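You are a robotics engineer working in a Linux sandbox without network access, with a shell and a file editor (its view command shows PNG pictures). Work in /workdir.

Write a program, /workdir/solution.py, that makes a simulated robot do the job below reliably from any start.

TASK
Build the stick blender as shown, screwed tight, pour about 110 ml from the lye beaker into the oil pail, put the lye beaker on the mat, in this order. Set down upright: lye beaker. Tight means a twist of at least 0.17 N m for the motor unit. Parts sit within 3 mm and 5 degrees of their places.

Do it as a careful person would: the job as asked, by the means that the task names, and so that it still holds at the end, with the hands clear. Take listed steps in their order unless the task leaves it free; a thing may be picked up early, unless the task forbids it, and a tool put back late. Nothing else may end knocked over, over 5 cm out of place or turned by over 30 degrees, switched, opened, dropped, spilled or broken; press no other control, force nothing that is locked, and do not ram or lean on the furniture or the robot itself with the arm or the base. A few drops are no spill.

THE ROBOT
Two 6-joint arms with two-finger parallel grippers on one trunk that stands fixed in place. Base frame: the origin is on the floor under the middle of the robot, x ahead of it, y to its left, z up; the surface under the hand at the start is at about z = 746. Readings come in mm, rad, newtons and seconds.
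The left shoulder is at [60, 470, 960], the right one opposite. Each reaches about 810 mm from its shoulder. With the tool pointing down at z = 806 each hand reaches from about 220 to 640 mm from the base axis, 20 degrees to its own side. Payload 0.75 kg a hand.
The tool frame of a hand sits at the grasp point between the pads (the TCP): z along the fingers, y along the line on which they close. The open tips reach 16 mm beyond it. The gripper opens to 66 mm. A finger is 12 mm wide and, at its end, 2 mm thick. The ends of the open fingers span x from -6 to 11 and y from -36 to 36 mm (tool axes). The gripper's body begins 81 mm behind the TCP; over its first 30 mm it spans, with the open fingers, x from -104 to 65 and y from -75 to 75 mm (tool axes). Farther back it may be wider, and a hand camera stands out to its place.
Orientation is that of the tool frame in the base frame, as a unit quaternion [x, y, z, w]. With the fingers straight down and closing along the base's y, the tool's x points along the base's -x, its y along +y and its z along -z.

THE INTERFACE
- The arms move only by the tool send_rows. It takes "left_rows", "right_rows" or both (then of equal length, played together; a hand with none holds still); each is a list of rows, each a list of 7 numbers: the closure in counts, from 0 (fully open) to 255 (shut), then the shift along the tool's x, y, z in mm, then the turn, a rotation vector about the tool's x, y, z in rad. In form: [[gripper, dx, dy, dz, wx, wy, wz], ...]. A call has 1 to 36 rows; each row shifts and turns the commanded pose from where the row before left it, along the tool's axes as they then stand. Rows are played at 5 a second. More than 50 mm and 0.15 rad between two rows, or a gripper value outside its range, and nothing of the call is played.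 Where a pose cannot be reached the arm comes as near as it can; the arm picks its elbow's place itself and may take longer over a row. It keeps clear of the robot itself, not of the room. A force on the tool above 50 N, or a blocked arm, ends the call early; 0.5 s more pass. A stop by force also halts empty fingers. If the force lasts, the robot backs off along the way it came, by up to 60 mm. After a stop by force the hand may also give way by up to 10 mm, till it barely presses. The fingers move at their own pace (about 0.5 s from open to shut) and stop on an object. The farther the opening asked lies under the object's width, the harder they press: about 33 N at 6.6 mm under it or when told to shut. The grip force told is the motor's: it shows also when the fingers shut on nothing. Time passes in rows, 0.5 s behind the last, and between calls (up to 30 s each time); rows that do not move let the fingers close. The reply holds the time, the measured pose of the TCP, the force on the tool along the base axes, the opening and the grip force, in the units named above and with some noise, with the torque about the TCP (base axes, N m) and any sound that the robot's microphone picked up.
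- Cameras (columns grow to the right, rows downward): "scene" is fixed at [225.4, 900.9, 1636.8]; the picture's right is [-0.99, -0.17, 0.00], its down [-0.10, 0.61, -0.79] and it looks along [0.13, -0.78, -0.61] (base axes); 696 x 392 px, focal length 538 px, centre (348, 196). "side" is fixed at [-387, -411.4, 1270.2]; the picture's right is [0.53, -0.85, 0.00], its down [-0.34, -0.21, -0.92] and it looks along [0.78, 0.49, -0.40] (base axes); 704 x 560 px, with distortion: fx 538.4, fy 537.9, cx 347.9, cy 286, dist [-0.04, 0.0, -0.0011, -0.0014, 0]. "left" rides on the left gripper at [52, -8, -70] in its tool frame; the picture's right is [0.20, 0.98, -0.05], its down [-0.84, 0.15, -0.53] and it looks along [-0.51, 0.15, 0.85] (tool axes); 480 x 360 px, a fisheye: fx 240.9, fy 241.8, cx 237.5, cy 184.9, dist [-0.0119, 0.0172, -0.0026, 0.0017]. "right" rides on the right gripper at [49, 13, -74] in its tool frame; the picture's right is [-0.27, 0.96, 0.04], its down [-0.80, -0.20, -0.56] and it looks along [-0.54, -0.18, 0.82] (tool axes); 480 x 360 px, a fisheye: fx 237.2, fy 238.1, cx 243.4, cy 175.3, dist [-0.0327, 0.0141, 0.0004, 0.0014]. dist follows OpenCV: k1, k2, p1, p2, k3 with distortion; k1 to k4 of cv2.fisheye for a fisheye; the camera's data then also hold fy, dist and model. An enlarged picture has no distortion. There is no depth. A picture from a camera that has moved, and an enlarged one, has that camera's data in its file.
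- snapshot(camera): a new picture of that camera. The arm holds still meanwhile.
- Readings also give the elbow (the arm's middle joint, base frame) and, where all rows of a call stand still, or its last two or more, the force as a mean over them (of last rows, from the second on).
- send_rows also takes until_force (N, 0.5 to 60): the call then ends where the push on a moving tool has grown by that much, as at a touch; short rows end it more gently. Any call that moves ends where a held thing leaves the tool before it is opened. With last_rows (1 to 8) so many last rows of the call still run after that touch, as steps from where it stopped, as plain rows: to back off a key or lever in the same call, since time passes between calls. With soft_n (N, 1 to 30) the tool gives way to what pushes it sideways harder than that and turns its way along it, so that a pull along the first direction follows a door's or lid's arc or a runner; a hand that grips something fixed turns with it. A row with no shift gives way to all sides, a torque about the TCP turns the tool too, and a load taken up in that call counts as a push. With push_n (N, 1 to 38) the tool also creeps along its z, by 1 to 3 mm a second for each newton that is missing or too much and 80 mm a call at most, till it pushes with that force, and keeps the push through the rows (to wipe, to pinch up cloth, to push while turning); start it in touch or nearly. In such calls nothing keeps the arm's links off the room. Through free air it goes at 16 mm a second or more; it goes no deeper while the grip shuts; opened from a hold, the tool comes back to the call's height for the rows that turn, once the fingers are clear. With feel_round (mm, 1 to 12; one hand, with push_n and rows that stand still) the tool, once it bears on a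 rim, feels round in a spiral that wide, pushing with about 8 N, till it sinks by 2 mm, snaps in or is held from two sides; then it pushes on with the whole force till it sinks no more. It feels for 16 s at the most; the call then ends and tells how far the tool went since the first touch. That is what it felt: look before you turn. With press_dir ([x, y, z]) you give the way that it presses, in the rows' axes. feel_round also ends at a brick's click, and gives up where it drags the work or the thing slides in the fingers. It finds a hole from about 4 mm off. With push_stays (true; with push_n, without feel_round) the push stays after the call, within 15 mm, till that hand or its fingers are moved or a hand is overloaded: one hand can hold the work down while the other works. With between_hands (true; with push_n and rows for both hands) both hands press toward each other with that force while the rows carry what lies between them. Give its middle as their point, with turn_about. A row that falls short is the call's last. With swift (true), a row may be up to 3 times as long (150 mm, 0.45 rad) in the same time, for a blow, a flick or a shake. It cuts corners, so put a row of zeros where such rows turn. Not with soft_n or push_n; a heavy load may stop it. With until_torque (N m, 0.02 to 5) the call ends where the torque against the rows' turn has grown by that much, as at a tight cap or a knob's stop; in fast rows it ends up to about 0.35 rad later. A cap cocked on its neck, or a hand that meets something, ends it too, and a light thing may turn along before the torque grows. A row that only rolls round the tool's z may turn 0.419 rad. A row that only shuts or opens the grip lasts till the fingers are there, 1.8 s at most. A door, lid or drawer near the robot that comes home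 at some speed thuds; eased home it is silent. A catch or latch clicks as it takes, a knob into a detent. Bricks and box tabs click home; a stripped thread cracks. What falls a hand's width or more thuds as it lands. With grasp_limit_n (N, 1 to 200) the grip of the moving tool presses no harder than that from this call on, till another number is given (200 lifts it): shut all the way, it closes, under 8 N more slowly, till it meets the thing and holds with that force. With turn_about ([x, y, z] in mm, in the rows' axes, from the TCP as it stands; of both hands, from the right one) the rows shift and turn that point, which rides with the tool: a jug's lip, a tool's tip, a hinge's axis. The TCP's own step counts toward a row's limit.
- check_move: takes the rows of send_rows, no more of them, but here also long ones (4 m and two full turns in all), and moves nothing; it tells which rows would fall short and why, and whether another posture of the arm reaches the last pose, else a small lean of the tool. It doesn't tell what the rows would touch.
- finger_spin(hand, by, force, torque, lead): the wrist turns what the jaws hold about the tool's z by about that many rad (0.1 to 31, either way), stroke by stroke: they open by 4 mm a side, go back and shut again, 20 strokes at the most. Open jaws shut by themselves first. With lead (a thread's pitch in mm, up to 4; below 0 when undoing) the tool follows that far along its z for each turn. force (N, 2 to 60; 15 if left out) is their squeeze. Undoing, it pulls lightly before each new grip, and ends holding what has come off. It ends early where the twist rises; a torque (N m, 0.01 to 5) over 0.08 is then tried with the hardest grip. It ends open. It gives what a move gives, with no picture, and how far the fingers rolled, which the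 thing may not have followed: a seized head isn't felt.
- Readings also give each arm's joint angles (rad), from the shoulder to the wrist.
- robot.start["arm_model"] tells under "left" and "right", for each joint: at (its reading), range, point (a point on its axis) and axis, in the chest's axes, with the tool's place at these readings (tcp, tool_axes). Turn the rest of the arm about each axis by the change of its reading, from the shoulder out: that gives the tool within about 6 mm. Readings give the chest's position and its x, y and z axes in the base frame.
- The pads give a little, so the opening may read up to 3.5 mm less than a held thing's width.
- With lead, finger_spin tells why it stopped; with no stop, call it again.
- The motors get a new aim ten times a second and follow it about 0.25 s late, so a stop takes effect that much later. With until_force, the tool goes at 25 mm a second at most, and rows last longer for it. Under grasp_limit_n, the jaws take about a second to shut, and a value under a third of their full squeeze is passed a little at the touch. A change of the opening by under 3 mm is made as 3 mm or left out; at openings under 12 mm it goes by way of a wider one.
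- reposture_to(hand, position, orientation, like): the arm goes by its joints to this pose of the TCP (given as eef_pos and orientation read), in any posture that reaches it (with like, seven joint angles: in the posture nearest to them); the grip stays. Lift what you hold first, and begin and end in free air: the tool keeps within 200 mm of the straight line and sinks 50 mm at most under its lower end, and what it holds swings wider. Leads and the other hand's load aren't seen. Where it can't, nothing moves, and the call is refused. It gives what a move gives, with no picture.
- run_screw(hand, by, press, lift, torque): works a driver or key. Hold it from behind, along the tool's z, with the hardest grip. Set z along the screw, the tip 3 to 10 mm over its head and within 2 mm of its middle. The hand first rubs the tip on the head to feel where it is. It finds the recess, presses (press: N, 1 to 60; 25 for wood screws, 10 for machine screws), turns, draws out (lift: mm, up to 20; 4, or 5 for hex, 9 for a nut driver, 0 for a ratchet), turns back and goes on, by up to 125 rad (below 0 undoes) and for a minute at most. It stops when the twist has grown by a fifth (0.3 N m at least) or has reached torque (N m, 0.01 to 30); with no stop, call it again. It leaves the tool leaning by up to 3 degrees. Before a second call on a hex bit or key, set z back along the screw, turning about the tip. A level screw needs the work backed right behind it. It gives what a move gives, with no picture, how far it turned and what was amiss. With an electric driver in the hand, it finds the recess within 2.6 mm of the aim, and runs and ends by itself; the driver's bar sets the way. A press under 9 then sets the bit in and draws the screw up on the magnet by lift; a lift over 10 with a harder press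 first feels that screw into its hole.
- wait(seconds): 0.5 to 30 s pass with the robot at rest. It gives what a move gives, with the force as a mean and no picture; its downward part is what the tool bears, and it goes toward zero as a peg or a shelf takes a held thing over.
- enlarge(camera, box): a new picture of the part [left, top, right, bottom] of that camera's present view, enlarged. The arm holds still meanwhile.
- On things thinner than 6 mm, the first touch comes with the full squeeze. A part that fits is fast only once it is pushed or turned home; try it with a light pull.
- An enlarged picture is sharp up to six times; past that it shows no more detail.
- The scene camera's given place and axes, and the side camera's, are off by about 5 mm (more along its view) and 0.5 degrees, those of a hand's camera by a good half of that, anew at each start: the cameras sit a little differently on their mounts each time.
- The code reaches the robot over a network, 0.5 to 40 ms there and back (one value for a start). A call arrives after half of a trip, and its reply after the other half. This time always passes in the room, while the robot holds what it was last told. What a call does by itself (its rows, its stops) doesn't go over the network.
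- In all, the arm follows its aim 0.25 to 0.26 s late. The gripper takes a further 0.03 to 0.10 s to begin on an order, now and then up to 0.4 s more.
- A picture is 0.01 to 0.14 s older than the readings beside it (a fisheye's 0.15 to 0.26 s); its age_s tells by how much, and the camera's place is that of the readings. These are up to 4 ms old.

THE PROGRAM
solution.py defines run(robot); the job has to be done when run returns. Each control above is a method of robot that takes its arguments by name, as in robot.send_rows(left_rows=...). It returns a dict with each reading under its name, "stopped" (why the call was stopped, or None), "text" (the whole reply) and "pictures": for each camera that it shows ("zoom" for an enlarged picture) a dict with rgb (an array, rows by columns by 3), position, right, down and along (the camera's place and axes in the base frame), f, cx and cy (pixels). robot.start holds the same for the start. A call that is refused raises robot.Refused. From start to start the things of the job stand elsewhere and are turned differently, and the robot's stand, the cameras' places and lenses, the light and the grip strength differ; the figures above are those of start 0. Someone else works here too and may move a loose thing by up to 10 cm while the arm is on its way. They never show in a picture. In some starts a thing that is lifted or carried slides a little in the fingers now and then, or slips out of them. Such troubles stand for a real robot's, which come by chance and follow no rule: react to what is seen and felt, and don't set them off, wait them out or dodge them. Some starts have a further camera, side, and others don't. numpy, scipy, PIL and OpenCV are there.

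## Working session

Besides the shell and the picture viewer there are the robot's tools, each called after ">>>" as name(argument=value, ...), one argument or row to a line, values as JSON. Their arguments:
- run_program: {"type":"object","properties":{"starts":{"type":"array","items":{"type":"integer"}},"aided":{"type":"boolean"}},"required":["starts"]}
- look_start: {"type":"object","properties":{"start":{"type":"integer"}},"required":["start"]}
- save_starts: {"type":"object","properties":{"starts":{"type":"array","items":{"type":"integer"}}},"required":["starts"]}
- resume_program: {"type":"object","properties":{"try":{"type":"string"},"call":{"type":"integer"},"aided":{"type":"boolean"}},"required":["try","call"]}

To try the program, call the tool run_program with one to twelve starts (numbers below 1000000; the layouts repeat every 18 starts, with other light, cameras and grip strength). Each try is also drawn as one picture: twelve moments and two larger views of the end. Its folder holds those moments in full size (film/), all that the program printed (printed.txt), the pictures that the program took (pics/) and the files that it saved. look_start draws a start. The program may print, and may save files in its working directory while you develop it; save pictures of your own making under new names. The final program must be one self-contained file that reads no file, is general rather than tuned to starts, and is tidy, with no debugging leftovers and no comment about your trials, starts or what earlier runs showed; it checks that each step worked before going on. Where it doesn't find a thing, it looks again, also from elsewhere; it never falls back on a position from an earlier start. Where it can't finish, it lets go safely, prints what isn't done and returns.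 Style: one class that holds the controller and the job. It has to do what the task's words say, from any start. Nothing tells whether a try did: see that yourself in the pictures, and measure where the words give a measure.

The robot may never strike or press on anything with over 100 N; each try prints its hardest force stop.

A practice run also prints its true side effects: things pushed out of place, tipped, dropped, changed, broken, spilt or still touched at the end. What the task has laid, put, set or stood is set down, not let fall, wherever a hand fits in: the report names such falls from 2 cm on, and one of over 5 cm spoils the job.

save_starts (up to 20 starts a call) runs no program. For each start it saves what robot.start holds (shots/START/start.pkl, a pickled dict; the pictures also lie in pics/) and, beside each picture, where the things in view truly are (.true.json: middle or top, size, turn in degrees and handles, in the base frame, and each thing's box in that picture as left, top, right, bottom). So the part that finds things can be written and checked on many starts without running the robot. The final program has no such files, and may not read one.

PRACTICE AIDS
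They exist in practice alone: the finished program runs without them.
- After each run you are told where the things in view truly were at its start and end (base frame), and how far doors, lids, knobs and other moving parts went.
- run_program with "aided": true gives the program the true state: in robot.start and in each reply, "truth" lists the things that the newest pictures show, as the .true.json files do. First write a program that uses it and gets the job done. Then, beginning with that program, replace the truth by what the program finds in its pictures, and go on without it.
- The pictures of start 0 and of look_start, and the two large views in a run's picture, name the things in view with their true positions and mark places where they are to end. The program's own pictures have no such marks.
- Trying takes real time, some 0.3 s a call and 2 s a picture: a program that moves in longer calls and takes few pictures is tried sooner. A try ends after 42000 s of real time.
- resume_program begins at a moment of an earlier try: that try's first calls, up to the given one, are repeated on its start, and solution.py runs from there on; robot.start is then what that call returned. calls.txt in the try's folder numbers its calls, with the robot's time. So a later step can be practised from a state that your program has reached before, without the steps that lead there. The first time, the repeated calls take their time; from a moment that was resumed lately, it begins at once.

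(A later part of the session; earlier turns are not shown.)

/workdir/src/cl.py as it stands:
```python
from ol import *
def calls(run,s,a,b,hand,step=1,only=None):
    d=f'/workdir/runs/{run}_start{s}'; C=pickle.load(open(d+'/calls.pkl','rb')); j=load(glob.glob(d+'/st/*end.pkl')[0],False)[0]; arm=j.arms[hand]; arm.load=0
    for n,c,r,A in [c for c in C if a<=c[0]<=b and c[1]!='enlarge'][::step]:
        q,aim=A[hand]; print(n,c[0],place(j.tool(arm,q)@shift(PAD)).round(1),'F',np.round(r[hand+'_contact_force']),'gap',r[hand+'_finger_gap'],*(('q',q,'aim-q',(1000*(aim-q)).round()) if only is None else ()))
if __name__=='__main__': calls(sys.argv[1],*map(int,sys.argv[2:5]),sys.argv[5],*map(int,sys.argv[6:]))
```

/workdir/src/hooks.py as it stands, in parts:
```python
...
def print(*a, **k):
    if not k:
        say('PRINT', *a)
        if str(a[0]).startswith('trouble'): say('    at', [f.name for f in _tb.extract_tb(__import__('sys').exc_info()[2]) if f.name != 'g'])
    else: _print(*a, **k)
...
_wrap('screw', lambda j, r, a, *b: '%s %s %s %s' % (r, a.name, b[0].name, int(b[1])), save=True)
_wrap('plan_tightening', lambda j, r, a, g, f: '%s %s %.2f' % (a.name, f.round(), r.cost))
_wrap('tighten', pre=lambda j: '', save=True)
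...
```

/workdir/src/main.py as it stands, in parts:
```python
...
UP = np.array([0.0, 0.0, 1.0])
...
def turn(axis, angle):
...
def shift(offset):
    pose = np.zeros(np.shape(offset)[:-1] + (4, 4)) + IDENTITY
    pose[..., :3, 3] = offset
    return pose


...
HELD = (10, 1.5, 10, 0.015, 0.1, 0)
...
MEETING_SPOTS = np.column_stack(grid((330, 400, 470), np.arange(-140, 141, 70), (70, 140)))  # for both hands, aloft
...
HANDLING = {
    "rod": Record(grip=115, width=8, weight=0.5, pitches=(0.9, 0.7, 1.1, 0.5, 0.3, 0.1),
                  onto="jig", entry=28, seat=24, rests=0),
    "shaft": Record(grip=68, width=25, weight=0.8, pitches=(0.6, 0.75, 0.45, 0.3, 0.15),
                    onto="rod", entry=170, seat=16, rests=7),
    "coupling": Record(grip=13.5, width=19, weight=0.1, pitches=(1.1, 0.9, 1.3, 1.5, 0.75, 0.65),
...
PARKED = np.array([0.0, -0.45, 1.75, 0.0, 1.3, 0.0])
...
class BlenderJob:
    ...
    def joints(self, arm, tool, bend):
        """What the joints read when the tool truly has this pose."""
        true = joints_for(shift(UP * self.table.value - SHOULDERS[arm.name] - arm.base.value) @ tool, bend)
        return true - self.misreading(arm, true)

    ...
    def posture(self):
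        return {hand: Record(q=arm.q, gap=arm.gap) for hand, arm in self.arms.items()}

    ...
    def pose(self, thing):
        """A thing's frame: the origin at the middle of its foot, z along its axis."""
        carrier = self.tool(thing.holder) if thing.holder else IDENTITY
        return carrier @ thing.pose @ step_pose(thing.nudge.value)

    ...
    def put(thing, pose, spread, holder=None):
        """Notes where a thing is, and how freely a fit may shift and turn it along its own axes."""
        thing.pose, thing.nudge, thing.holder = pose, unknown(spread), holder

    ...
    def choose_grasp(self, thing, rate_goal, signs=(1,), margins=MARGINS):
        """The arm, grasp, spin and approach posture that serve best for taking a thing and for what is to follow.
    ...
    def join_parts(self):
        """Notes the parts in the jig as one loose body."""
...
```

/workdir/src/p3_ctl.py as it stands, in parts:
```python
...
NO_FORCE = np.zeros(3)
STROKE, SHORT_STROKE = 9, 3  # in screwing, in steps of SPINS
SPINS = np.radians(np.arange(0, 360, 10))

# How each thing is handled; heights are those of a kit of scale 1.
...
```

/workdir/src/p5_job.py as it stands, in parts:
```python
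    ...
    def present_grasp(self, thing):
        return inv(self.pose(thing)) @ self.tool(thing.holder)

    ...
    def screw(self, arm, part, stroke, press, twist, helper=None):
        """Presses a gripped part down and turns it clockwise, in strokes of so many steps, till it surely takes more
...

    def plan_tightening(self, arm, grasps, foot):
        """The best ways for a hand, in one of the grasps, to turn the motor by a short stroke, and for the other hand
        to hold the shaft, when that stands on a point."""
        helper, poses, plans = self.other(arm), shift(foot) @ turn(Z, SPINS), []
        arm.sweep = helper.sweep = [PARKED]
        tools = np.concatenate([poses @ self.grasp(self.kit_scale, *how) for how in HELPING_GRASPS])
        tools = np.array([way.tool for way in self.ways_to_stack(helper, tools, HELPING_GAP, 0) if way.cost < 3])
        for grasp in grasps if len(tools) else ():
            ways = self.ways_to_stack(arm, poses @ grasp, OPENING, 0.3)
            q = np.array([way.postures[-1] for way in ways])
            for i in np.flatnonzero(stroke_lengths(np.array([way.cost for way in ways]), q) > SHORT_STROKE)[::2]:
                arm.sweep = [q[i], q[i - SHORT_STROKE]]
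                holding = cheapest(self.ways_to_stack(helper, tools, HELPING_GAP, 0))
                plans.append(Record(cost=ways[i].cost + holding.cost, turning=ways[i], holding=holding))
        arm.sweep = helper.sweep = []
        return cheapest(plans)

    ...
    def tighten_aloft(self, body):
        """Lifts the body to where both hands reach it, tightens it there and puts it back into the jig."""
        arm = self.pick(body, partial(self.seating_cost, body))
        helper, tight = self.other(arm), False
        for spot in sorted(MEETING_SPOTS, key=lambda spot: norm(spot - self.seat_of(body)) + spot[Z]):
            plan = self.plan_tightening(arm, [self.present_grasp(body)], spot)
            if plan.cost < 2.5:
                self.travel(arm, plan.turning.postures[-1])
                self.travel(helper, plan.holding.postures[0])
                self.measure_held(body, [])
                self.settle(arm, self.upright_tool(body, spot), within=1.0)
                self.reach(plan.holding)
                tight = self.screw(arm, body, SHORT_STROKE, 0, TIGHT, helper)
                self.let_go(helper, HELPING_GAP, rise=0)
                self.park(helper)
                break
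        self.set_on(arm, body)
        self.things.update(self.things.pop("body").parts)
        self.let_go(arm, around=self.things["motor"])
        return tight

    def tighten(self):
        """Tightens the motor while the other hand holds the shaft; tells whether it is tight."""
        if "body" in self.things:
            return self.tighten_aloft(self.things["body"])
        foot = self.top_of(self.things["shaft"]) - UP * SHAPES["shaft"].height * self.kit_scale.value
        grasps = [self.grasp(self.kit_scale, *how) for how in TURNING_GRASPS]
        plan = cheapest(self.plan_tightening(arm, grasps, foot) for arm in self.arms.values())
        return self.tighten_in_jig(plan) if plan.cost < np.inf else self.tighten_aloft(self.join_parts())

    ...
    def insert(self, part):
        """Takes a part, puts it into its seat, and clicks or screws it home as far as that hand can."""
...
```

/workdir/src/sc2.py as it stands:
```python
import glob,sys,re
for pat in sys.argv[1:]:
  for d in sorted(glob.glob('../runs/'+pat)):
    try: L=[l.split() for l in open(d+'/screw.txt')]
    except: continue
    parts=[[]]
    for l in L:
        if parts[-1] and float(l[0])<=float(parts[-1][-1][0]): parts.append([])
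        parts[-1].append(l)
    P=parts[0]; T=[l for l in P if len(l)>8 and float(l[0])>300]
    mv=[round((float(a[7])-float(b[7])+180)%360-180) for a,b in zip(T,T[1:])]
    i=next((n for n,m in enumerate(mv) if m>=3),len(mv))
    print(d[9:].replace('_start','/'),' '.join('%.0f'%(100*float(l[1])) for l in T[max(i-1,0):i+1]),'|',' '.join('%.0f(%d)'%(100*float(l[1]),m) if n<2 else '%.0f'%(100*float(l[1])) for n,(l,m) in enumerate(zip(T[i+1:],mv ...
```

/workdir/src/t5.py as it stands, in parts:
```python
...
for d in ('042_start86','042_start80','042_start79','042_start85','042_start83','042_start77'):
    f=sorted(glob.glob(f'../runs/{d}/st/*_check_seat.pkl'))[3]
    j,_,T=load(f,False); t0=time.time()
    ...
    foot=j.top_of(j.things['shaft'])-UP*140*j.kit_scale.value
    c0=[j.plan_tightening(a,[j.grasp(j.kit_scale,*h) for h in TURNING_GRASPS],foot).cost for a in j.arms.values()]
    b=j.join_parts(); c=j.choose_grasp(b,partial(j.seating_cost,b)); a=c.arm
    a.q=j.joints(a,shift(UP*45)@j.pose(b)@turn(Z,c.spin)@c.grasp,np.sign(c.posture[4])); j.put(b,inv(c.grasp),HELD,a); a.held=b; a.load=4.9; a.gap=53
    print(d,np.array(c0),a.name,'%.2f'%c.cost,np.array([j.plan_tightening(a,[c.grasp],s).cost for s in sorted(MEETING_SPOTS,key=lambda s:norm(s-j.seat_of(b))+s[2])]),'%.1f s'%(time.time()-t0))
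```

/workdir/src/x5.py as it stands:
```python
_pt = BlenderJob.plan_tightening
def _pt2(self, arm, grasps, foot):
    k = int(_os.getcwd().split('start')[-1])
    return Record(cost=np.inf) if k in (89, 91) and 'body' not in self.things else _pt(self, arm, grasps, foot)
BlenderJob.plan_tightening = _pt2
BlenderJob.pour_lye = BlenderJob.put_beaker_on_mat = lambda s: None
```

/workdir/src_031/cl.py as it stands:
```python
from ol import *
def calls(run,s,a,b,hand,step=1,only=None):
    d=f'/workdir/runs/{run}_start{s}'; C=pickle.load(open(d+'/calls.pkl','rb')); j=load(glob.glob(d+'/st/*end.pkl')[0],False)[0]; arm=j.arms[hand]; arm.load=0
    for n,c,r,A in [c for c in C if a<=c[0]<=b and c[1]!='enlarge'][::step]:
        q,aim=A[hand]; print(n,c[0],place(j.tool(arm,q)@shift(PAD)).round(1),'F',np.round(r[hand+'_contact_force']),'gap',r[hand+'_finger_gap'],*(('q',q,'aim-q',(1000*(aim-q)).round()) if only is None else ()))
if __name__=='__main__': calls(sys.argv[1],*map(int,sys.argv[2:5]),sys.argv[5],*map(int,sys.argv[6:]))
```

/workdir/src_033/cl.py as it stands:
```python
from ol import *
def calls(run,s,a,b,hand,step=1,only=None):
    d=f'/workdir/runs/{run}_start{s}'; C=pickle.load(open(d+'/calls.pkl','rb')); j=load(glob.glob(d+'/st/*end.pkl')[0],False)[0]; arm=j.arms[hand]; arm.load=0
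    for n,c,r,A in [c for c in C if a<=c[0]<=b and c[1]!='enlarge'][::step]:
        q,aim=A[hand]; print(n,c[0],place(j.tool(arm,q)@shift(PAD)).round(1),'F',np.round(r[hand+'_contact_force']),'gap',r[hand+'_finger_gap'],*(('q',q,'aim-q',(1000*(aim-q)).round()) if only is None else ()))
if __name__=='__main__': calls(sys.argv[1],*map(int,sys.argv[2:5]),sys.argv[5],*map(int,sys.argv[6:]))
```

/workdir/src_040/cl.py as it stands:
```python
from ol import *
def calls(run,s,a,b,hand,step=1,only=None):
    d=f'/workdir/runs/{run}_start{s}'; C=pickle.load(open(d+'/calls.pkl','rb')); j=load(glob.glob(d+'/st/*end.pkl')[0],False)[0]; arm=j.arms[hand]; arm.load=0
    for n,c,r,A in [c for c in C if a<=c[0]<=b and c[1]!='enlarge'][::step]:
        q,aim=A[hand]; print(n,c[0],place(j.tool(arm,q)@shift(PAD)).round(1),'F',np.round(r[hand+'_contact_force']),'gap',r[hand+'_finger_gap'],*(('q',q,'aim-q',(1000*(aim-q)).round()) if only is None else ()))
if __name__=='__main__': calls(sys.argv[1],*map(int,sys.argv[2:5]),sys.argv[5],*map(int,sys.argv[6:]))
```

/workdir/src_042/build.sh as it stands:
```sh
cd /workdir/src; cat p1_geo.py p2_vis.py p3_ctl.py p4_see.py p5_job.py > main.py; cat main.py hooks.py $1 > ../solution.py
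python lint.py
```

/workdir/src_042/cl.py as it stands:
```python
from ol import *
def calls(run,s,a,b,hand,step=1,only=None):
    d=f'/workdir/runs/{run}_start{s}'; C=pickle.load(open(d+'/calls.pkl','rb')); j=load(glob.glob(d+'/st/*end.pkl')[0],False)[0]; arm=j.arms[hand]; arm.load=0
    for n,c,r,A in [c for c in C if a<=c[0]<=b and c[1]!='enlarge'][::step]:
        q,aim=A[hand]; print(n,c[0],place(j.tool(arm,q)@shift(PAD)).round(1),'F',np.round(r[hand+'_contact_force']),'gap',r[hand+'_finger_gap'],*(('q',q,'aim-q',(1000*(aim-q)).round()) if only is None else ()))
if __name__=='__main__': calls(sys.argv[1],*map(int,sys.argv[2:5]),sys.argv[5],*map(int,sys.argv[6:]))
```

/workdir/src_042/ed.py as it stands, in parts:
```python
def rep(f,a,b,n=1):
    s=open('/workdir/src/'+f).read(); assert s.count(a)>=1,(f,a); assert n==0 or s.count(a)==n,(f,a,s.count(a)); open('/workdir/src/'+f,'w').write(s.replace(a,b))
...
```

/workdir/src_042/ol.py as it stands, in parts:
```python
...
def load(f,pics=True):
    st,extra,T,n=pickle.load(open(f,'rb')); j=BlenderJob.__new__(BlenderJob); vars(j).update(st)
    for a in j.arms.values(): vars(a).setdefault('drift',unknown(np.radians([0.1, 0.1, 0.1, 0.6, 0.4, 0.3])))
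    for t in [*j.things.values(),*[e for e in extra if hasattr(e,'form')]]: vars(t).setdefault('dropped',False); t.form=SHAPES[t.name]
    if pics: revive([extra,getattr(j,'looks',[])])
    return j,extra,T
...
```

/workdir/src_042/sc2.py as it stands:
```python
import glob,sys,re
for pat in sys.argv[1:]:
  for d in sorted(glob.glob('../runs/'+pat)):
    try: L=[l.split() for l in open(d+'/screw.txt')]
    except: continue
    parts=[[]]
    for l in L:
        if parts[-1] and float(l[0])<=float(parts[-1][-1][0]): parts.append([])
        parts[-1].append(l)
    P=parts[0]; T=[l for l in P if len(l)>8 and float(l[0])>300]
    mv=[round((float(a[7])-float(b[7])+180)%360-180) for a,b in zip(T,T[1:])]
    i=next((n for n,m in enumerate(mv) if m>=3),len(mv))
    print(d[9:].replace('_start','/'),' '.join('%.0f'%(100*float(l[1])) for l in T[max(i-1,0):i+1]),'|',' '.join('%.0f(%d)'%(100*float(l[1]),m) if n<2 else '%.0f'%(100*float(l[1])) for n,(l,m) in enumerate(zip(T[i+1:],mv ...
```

```bash
cd /workdir/src && for s in 80 86 89 91; do echo "== $s"; sed -n '/ screw /,/=========== battery/p' ../runs/043_start$s/log.txt | grep -v -E "presence|still_in| inf |check_seat" | sed -E 's/ +[0-9]+s +/ /; s/ +/ /g; s/measure_held n=. /mh /; s/\[ /[/g; s/\.0([],])/\1/g; s/ body \[[^]]*\]//' | cut -c1-150 | head -24; done; python sc2.py '043_*'
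```

```text
== 80
457 screw True left motor 9 062
466 tighten 064_tighten.pkl
466 choose_grasp body margin 6.0 left cost 0.39 pitch 0.35 q [-1.17 0.25 1.84 -1.81 -1.33 1.12]
487 plan_tightening left [400 140 140] 0.33 
497 mh pad [-0.1 -0.3 195. ] tilt 0.6 071 foot [-32.2 -51. 120.9] true [([401, 142, 965], 1), ([401, 141, 959], 1)] 
644 screw True left body 3 072
660 mh pad [-0.5 0.4 195.7] tilt 1.3 073 foot [2.2 -2.8 40.7] true [([435, 192, 885], 1), ([435, 192, 879], 1)] 
665 mh pad [-0.4 0.5 195.9] tilt 0.3 074 foot [-1.2 -0.6 28. ] true [([433, 194, 872], 1), ([433, 193, 866], 0)] 
680 lower 0.2 
684 mh pad [-0.5 0.2 195.8] tilt 0.2 075 foot [0.9 -0.6 0.5] true [([435, 194, 850], 0), ([436, 194, 838], 0)] 
697 mount =========== battery 077_mount.pkl
== 86
494 screw False left motor 9 068
506 tighten 070_tighten.pkl
506 choose_grasp body margin 6.0 left cost 0.31 pitch 0.35 q [-1.04 0.27 1.89 1.2 1.35 -2.14]
525 plan_tightening left [400 140 70] 0.35 
535 mh pad [0.1 0.1 172.8] tilt 0.9 077 foot [-56.1 -102. 55.1] true [([403, 139, 889], 1), ([403, 139, 883], 1)] 
769 screw True left body 3 078
786 mh pad [-0.7 1.5 171.1] tilt 3.2 079 foot [11.2 3.4 46.4] true [([467, 244, 880], 3), ([467, 244, 875], 3)] 
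791 mh pad [-0.7 0.7 171.2] tilt 0.4 080 foot [2.2 1.4 28.7] true [([461, 244, 863], 0), ([461, 243, 857], 0)] 
800 lower 0.2 
804 mh pad [-0.4 0.3 171.4] tilt 0.0 081 foot [0.8 -0.3 0.2] true [([459, 242, 839], 0), ([460, 242, 829], 0)] 
818 mount =========== battery 083_mount.pkl
== 89
433 screw True left motor 9 064
446 tighten 066_tighten.pkl
446 choose_grasp body margin 6.0 left cost 0.37 pitch 0.35 q [-0.43 0.43 1.62 -1.33 1.18 1.97]
466 lift W 9.7 
466 plan_tightening left [400 70 70] 0.64 
476 mh pad [-0.2 0.4 190.3] tilt 0.5 071 foot [-32.4 11.9 55.1] true [([398, 71, 884], 1), ([398, 72, 878], 0)] 
523 screw True left body 3 072
540 mh pad [-0.4 0.4 190.2] tilt 0.8 073 foot [2.4 2.5 41.5] true [([431, 63, 870], 1), ([431, 62, 864], 1)] 
546 mh pad [-0.3 0.3 190.2] tilt 0.2 074 foot [0. -0.1 28.8] true [([429, 61, 858], 0), ([430, 60, 852], 0)] 
559 lower 0.3 
564 mh pad [-0.5 0.5 189.9] tilt 0.1 075 foot [0.6 -0.3 0.3] true [([430, 61, 834], 0), ([430, 60, 823], 0)] 
577 mount =========== battery 077_mount.pkl
== 91
519 screw True left motor 4 060
531 tighten 062_tighten.pkl
531 choose_grasp body margin 6.0 right cost 0.81 pitch 0.20 q [0.81 0.33 2.02 -0.15 -0.55 0.02]
554 lift W 9.9 
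554 plan_tightening right [470 0 70] 0.36 
566 mh pad [0.9 0.6 168. ] tilt 0.4 069 foot [1.8 14.6 58.9] true [([468, -4, 878], 1), ([467, -4, 872], 0)] 
702 screw True right body 3 070
718 mh pad [-1.9 0.6 168.3] tilt 0.9 071 foot [2.5 4. 41.4] true [([469, -16, 861], 1), ([469, -16, 855], 1)] 
723 mh pad [-1.8 0.6 168.2] tilt 0.6 072 foot [1.6 2. 28.4] true [([468, -18, 848], 1), ([468, -17, 842], 1)] 
737 lower 0.4 
741 mh pad [-1.6 0.4 168.4] tilt 0.1 073 foot [0. 1.2 0.2] true [([467, -18, 824], 0), ([467, -18, 814], 0)] 
756 mount =========== battery 075_mount.pkl
43/80 17 18 | 15(5) ||-0.01 0.16 0.30 0.07 0.14 0.35 0.14 -0.06 0.37 0.14 0.11 0.37 0.05 0.11 0.39 0.09 0.11 0.40
43/86 2 8 | 7(7) 8(9) 4 10 9 10 10 13 15 2 9 6 1 11 ||0.34 0.09 0.32 0.28 0.13 0.28 0.16 0.22 0.32 0.18 0.19 0.28 0.19 0.20 0.24 0.23 0.23 0.31 0.16 0.18 0.33 0.19 0.15 0.27 0.30 0.24 0.28 0.22 0.21 0.31
43/89 13 | 14(8) ||0.33 0.63
43/90 15 18 | 48(10) ||0.47
43/91 4 13 | 32(5) ||0.34 0.23 0.18 0.29 0.28 0.17 0.18 0.27 0.20 0.29 0.27 0.18 0.22 0.34 0.22
```

```bash
cd /workdir/src && for s in 80 86 91; do echo "== $s"; tail -7 ../runs/043_start$s/screw.txt | cut -c1-80; done; python cl.py 043 86 752 769 right | cut -c1-130
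```

```text
== 80
180 0.37 0.67 -0.22 motor -12.0 shaft -180.0 rel 168.0 dz 127.0 tilt 2 
190 0.05 0.38 -0.03 motor 8.0 shaft -160.0 rel 168.0 dz 128.0 tilt 1 
200 0.11 0.40 -0.07 motor -2.0 shaft -170.0 rel 168.0 dz 128.0 tilt 1 
210 0.39 0.68 -0.22 motor -12.0 shaft -180.0 rel 168.0 dz 127.0 tilt 2 
220 0.09 0.20 -0.11 motor 8.0 shaft -160.0 rel 168.0 dz 128.0 tilt 1 
230 0.11 0.40 -0.33 motor -2.0 shaft -170.0 rel 168.0 dz 127.0 tilt 1 
240 0.40 0.63 -0.43 motor -12.0 shaft -180.0 rel 168.0 dz 127.0 tilt 3 
== 86
300 0.27 0.58 -0.06 motor -108.0 shaft 118.0 rel 134.0 dz 114.0 tilt 3 
310 0.30 0.61 -0.16 motor -88.0 shaft 138.0 rel 134.0 dz 114.0 tilt 2 
320 0.24 0.56 -0.08 motor -98.0 shaft 127.0 rel 135.0 dz 114.0 tilt 2 
330 0.28 0.60 -0.06 motor -108.0 shaft 118.0 rel 134.0 dz 114.0 tilt 3 
340 0.22 0.55 -0.01 motor -88.0 shaft 138.0 rel 134.0 dz 114.0 tilt 2 
350 0.21 0.52 0.02 motor -98.0 shaft 128.0 rel 134.0 dz 114.0 tilt 2 
360 0.31 0.63 -0.08 motor -108.0 shaft 118.0 rel 134.0 dz 114.0 tilt 3 
== 91
150 0.20 -0.32 0.53 motor 112.0 shaft 146.0 rel 326.0 dz 111.0 tilt 1 
160 0.29 -0.25 0.59 motor 132.0 shaft 166.0 rel 326.0 dz 112.0 tilt 1 
170 0.27 -0.24 0.31 motor 122.0 shaft 156.0 rel 326.0 dz 112.0 tilt 1 
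180 0.18 -0.15 0.48 motor 112.0 shaft 146.0 rel 326.0 dz 111.0 tilt 1 
190 0.22 -0.06 0.46 motor 132.0 shaft 164.0 rel 328.0 dz 112.0 tilt 1 
200 0.34 -0.24 0.61 motor 122.0 shaft 156.0 rel 326.0 dz 112.0 tilt 1 
210 0.22 -0.28 0.51 motor 113.0 shaft 146.0 rel 327.0 dz 112.0 tilt 1 
752 s [402.6 140.  148.2] F [-1.  0.  0.] gap 49.6 q [ 1.21  0.9   1.33  0.82 -0.77 -0.64] aim-q [ -3.  -8.  -7. -14.  -1.  13.]
753 s [402.6 140.  148.2] F [ 1. -0.  1.] gap 31.5 q [ 1.21  0.9   1.33  0.82 -0.77 -0.64] aim-q [ -3.  -8.  -7. -14.  -1.  13.]
754 s [402.8 139.9 148.2] F [ 0. -1. -0.] gap 25.8 q [ 1.21  0.9   1.33  0.82 -0.77 -0.64] aim-q [ -2.  -8.  -7. -14.  -1.  13.]
755 s [403.9 139.5 148.5] F [ 0. -2.  1.] gap 21.6 q [ 1.21  0.9   1.33  0.81 -0.77 -0.63] aim-q [ -0.  -8.  -8. -10.  -1.  10.]
756 s [403.9 139.5 148.4] F [ 0. -4.  2.] gap 21.0 q [ 1.21  0.9   1.33  0.81 -0.77 -0.63] aim-q [ -0.  -8.  -8. -10.  -1.  12.]
757 w [403.8 139.5 148.4] F [-1. -4.  2.] gap 21.0 q [ 1.21  0.9   1.33  0.81 -0.77 -0.63] aim-q [ -0.  -8.  -8. -10.  -1.  12.]
758 s [403.8 139.5 148.4] F [-0. -2.  2.] gap 21.0 q [ 1.21  0.9   1.33  0.81 -0.77 -0.63] aim-q [ -0.  -8.  -8. -10.  -1.  12.]
759 w [403.8 139.5 148.4] F [-0. -4.  1.] gap 21.0 q [ 1.21  0.9   1.33  0.81 -0.77 -0.63] aim-q [ -0.  -8.  -8. -10.  -1.  12.]
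760 s [403.5 139.6 148.3] F [-0. -2.  1.] gap 20.2 q [ 1.21  0.9   1.33  0.81 -0.77 -0.64] aim-q [ -1.  -8.  -8. -12.  -1.  19.]
761 w [403.3 139.7 148.3] F [-0. -2.  1.] gap 20.2 q [ 1.21  0.9   1.33  0.82 -0.77 -0.64] aim-q [ -1.  -8.  -8. -12.  -1.  19.]
763 s [403.1 139.8 148.3] F [-0. -3.  2.] gap 19.9 q [ 1.21  0.9   1.33  0.81 -0.77 -0.64] aim-q [ -2.  -8.  -8. -12.  -1.  17.]
764 w [403.1 139.8 148.3] F [ 1. -3.  2.] gap 19.9 q [ 1.21  0.9   1.33  0.81 -0.77 -0.64] aim-q [ -2.  -8.  -8. -12.  -1.  17.]
766 s [402.6 140.  148.4] F [-1. -3.  2.] gap 19.5 q [ 1.21  0.9   1.33  0.81 -0.77 -0.64] aim-q [ -3.  -9.  -7. -12.   1.  13.]
767 w [402.5 140.1 148.4] F [-0. -3.  2.] gap 19.5 q [ 1.21  0.9   1.33  0.81 -0.77 -0.64] aim-q [ -3.  -9.  -7. -12.   1.  13.]
769 s [402.5 140.1 148.4] F [-1. -3.  2.] gap 19.5 q [ 1.21  0.9   1.33  0.81 -0.77 -0.64] aim-q [ -3.  -9.  -7. -12.   1.  13.]
```

```bash
cd /workdir/src && python - <<'E'
import pickle,numpy as np
for d,a,b,h in (('043_start80',625,644,'right'),('043_start91',685,702,'left'),('043_start89',508,523,'right')):
    C=[c for c in pickle.load(open(f'../runs/{d}/calls.pkl','rb')) if a<=c[0]<=b and c[1]=='wait']
    print(d,[c[2][h+'_finger_gap'] for c in C],C[-1][2][h+'_gripper_force'])
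E
python - <<'E'
import sys; sys.path.insert(0,'/workdir/src')
from ed import *
rep('p3_ctl.py','''STROKE, SHORT_STROKE = 9, 3  # in screwing, in steps of SPINS
''','''STROKE, SHORT_STROKE = 9, 3  # in screwing, in steps of SPINS
STROKE_ALOFT = 5  # the pads hold the shaft best once in an eighth of a turn
''')
rep('p5_job.py','''    def plan_tightening(self, arm, grasps, foot):
        """The best ways for a hand, in one of the grasps, to turn the motor by a short stroke, and for the other hand
        to hold the shaft, when that stands on a point."""''','''    def plan_tightening(self, arm, grasps, foot, stroke):
        """The best ways for a hand, in one of the grasps, to turn the motor by a stroke, and for the other hand to
        hold the shaft, when that has its foot at a point."""''')
rep('p5_job.py','q) > SHORT_STROKE)[::2]','q) > stroke)[::2]')
rep('p5_job.py','q[i - SHORT_STROKE]','q[i - stroke]')
rep('p5_job.py','[self.present_grasp(body)], spot)','[self.present_grasp(body)], spot, STROKE_ALOFT)')
rep('p5_job.py','self.screw(arm, body, SHORT_STROKE, 0','self.screw(arm, body, STROKE_ALOFT, 0')
rep('p5_job.py','self.plan_tightening(arm, grasps, foot)','self.plan_tightening(arm, grasps, foot, SHORT_STROKE)')
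rep('hooks.py','lambda j, r, a, g, f:','lambda j, r, a, g, f, s:')
rep('x5.py','grasps, foot)','grasps, foot, s)',2)
rep('x5.py','(89, 91)','(91, 93)')
rep('t5.py','],foot).cost','],foot,3).cost'); rep('t5.py','[c.grasp],s).cost','[c.grasp],s,5).cost')
E
sh build.sh x5.py; python t5.py | sed 's/  */ /g; s/inf/-/g' | cut -c1-200
```

```text
043_start80 [24.0, 24.0, 23.0, 22.1, 21.8] 28.3
043_start91 [20.6, 20.6, 19.4, 19.4, 19.2] 27.2
043_start89 [24.4, 24.4, 24.0, 23.2] 27.5
LINT unused {'profile'}
042_start86 [- -] left 0.31 [ - 0.35 1.27 - - 0.93 - 0.27 - - - - - - - - - - - - - - - - - - - - - -] 1.8 s
042_start80 [- -] left 0.40 [ - - - - - - - - 0.55 1.05 - 0.3 0.98 - - - 0.57 - - - - - - - - - - - - -] 2.0 s
042_start79 [0.42 0.4 ] right 0.40 [1. 0.41 - 0.55 - - - - - - - 1.41 - - - - 0.76 - - - - - - - - - - - - -] 2.2 s
042_start85 [0.77 0.38] left 0.35 [0.89 - - - 0.53 - - - - - - 0.32 - - - - - - - 0.43 - - - - - - 0.28 - - -] 2.3 s
042_start83 [0.94 -] left 0.32 [ - - - - - - 0.25 - - - - - - - - - - - - - - - - - - - - - - -] 1.7 s
042_start77 [0.41 0.43] left 0.44 [ - 0.41 0.5 - 0.35 - 0.31 0.32 0.35 - - - - 0.89 0.31 - 0.47 - - - 0.54 - 0.26 - - - - - - -] 2.9 s
```

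```bash
cd /workdir/src && cat > t6.py <<'E'
from ol import *
import main
for d in ('042_start86','042_start80','043_start86','042_start79','042_start85','042_start83'):
  out=[]
  for grip in (185,205,220):
    HANDLING['body'].grip=grip
    f=sorted(glob.glob(f'../runs/{d}/st/*_check_seat.pkl'))[3]
    j,_,T=load(f,False)
    for a in j.arms.values(): a.q=PARKED
    j.things['motor'].fast=True; j.margin=6
    b=j.join_parts(); c=j.choose_grasp(b,partial(j.seating_cost,b)); a=c.arm
    a.q=j.joints(a,shift(UP*45)@j.pose(b)@turn(Z,c.spin)@c.grasp,np.sign(c.posture[4])); j.put(b,inv(c.grasp),HELD,a); a.held=b; a.load=4.9; a.gap=53
    out.append(sum(j.plan_tightening(a,[c.grasp],s,5).cost<2.5 for s in MEETING_SPOTS))
  print(d,np.array(out))
E
python t6.py
```

```text
042_start86 [4 3 3]
042_start80 [5 4 5]
043_start86 [3 3 3]
042_start79 [5 6 5]
042_start85 [5 5 4]
042_start83 [1 1 0]
```

```bash
cd /workdir/src && ls && wc -l p*.py main.py && cat build.sh
```

```text
build.sh
cl.py
e.py
ed.py
fake.py
hooks.py
lg.sh
lint.py
main.py
mh.py
o1.py
o2.py
o3.py
o4.py
ol.py
p1_geo.py
p2_vis.py
p3_ctl.py
p4_see.py
p5_job.py
resume.txt
sc.py
sc2.py
sm.sh
t.py
t1.py
t2.py
t3.py
t4.py
t5.py
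t6.py
x1.py
x2.py
x3.py
x4.py
x5.py
   198 p1_geo.py
   258 p2_vis.py
   422 p3_ctl.py
   461 p4_see.py
   645 p5_job.py
  1984 main.py
  3968 total
cd /workdir/src; cat p1_geo.py p2_vis.py p3_ctl.py p4_see.py p5_job.py > main.py; cat main.py hooks.py $1 > ../solution.py
python lint.py
```

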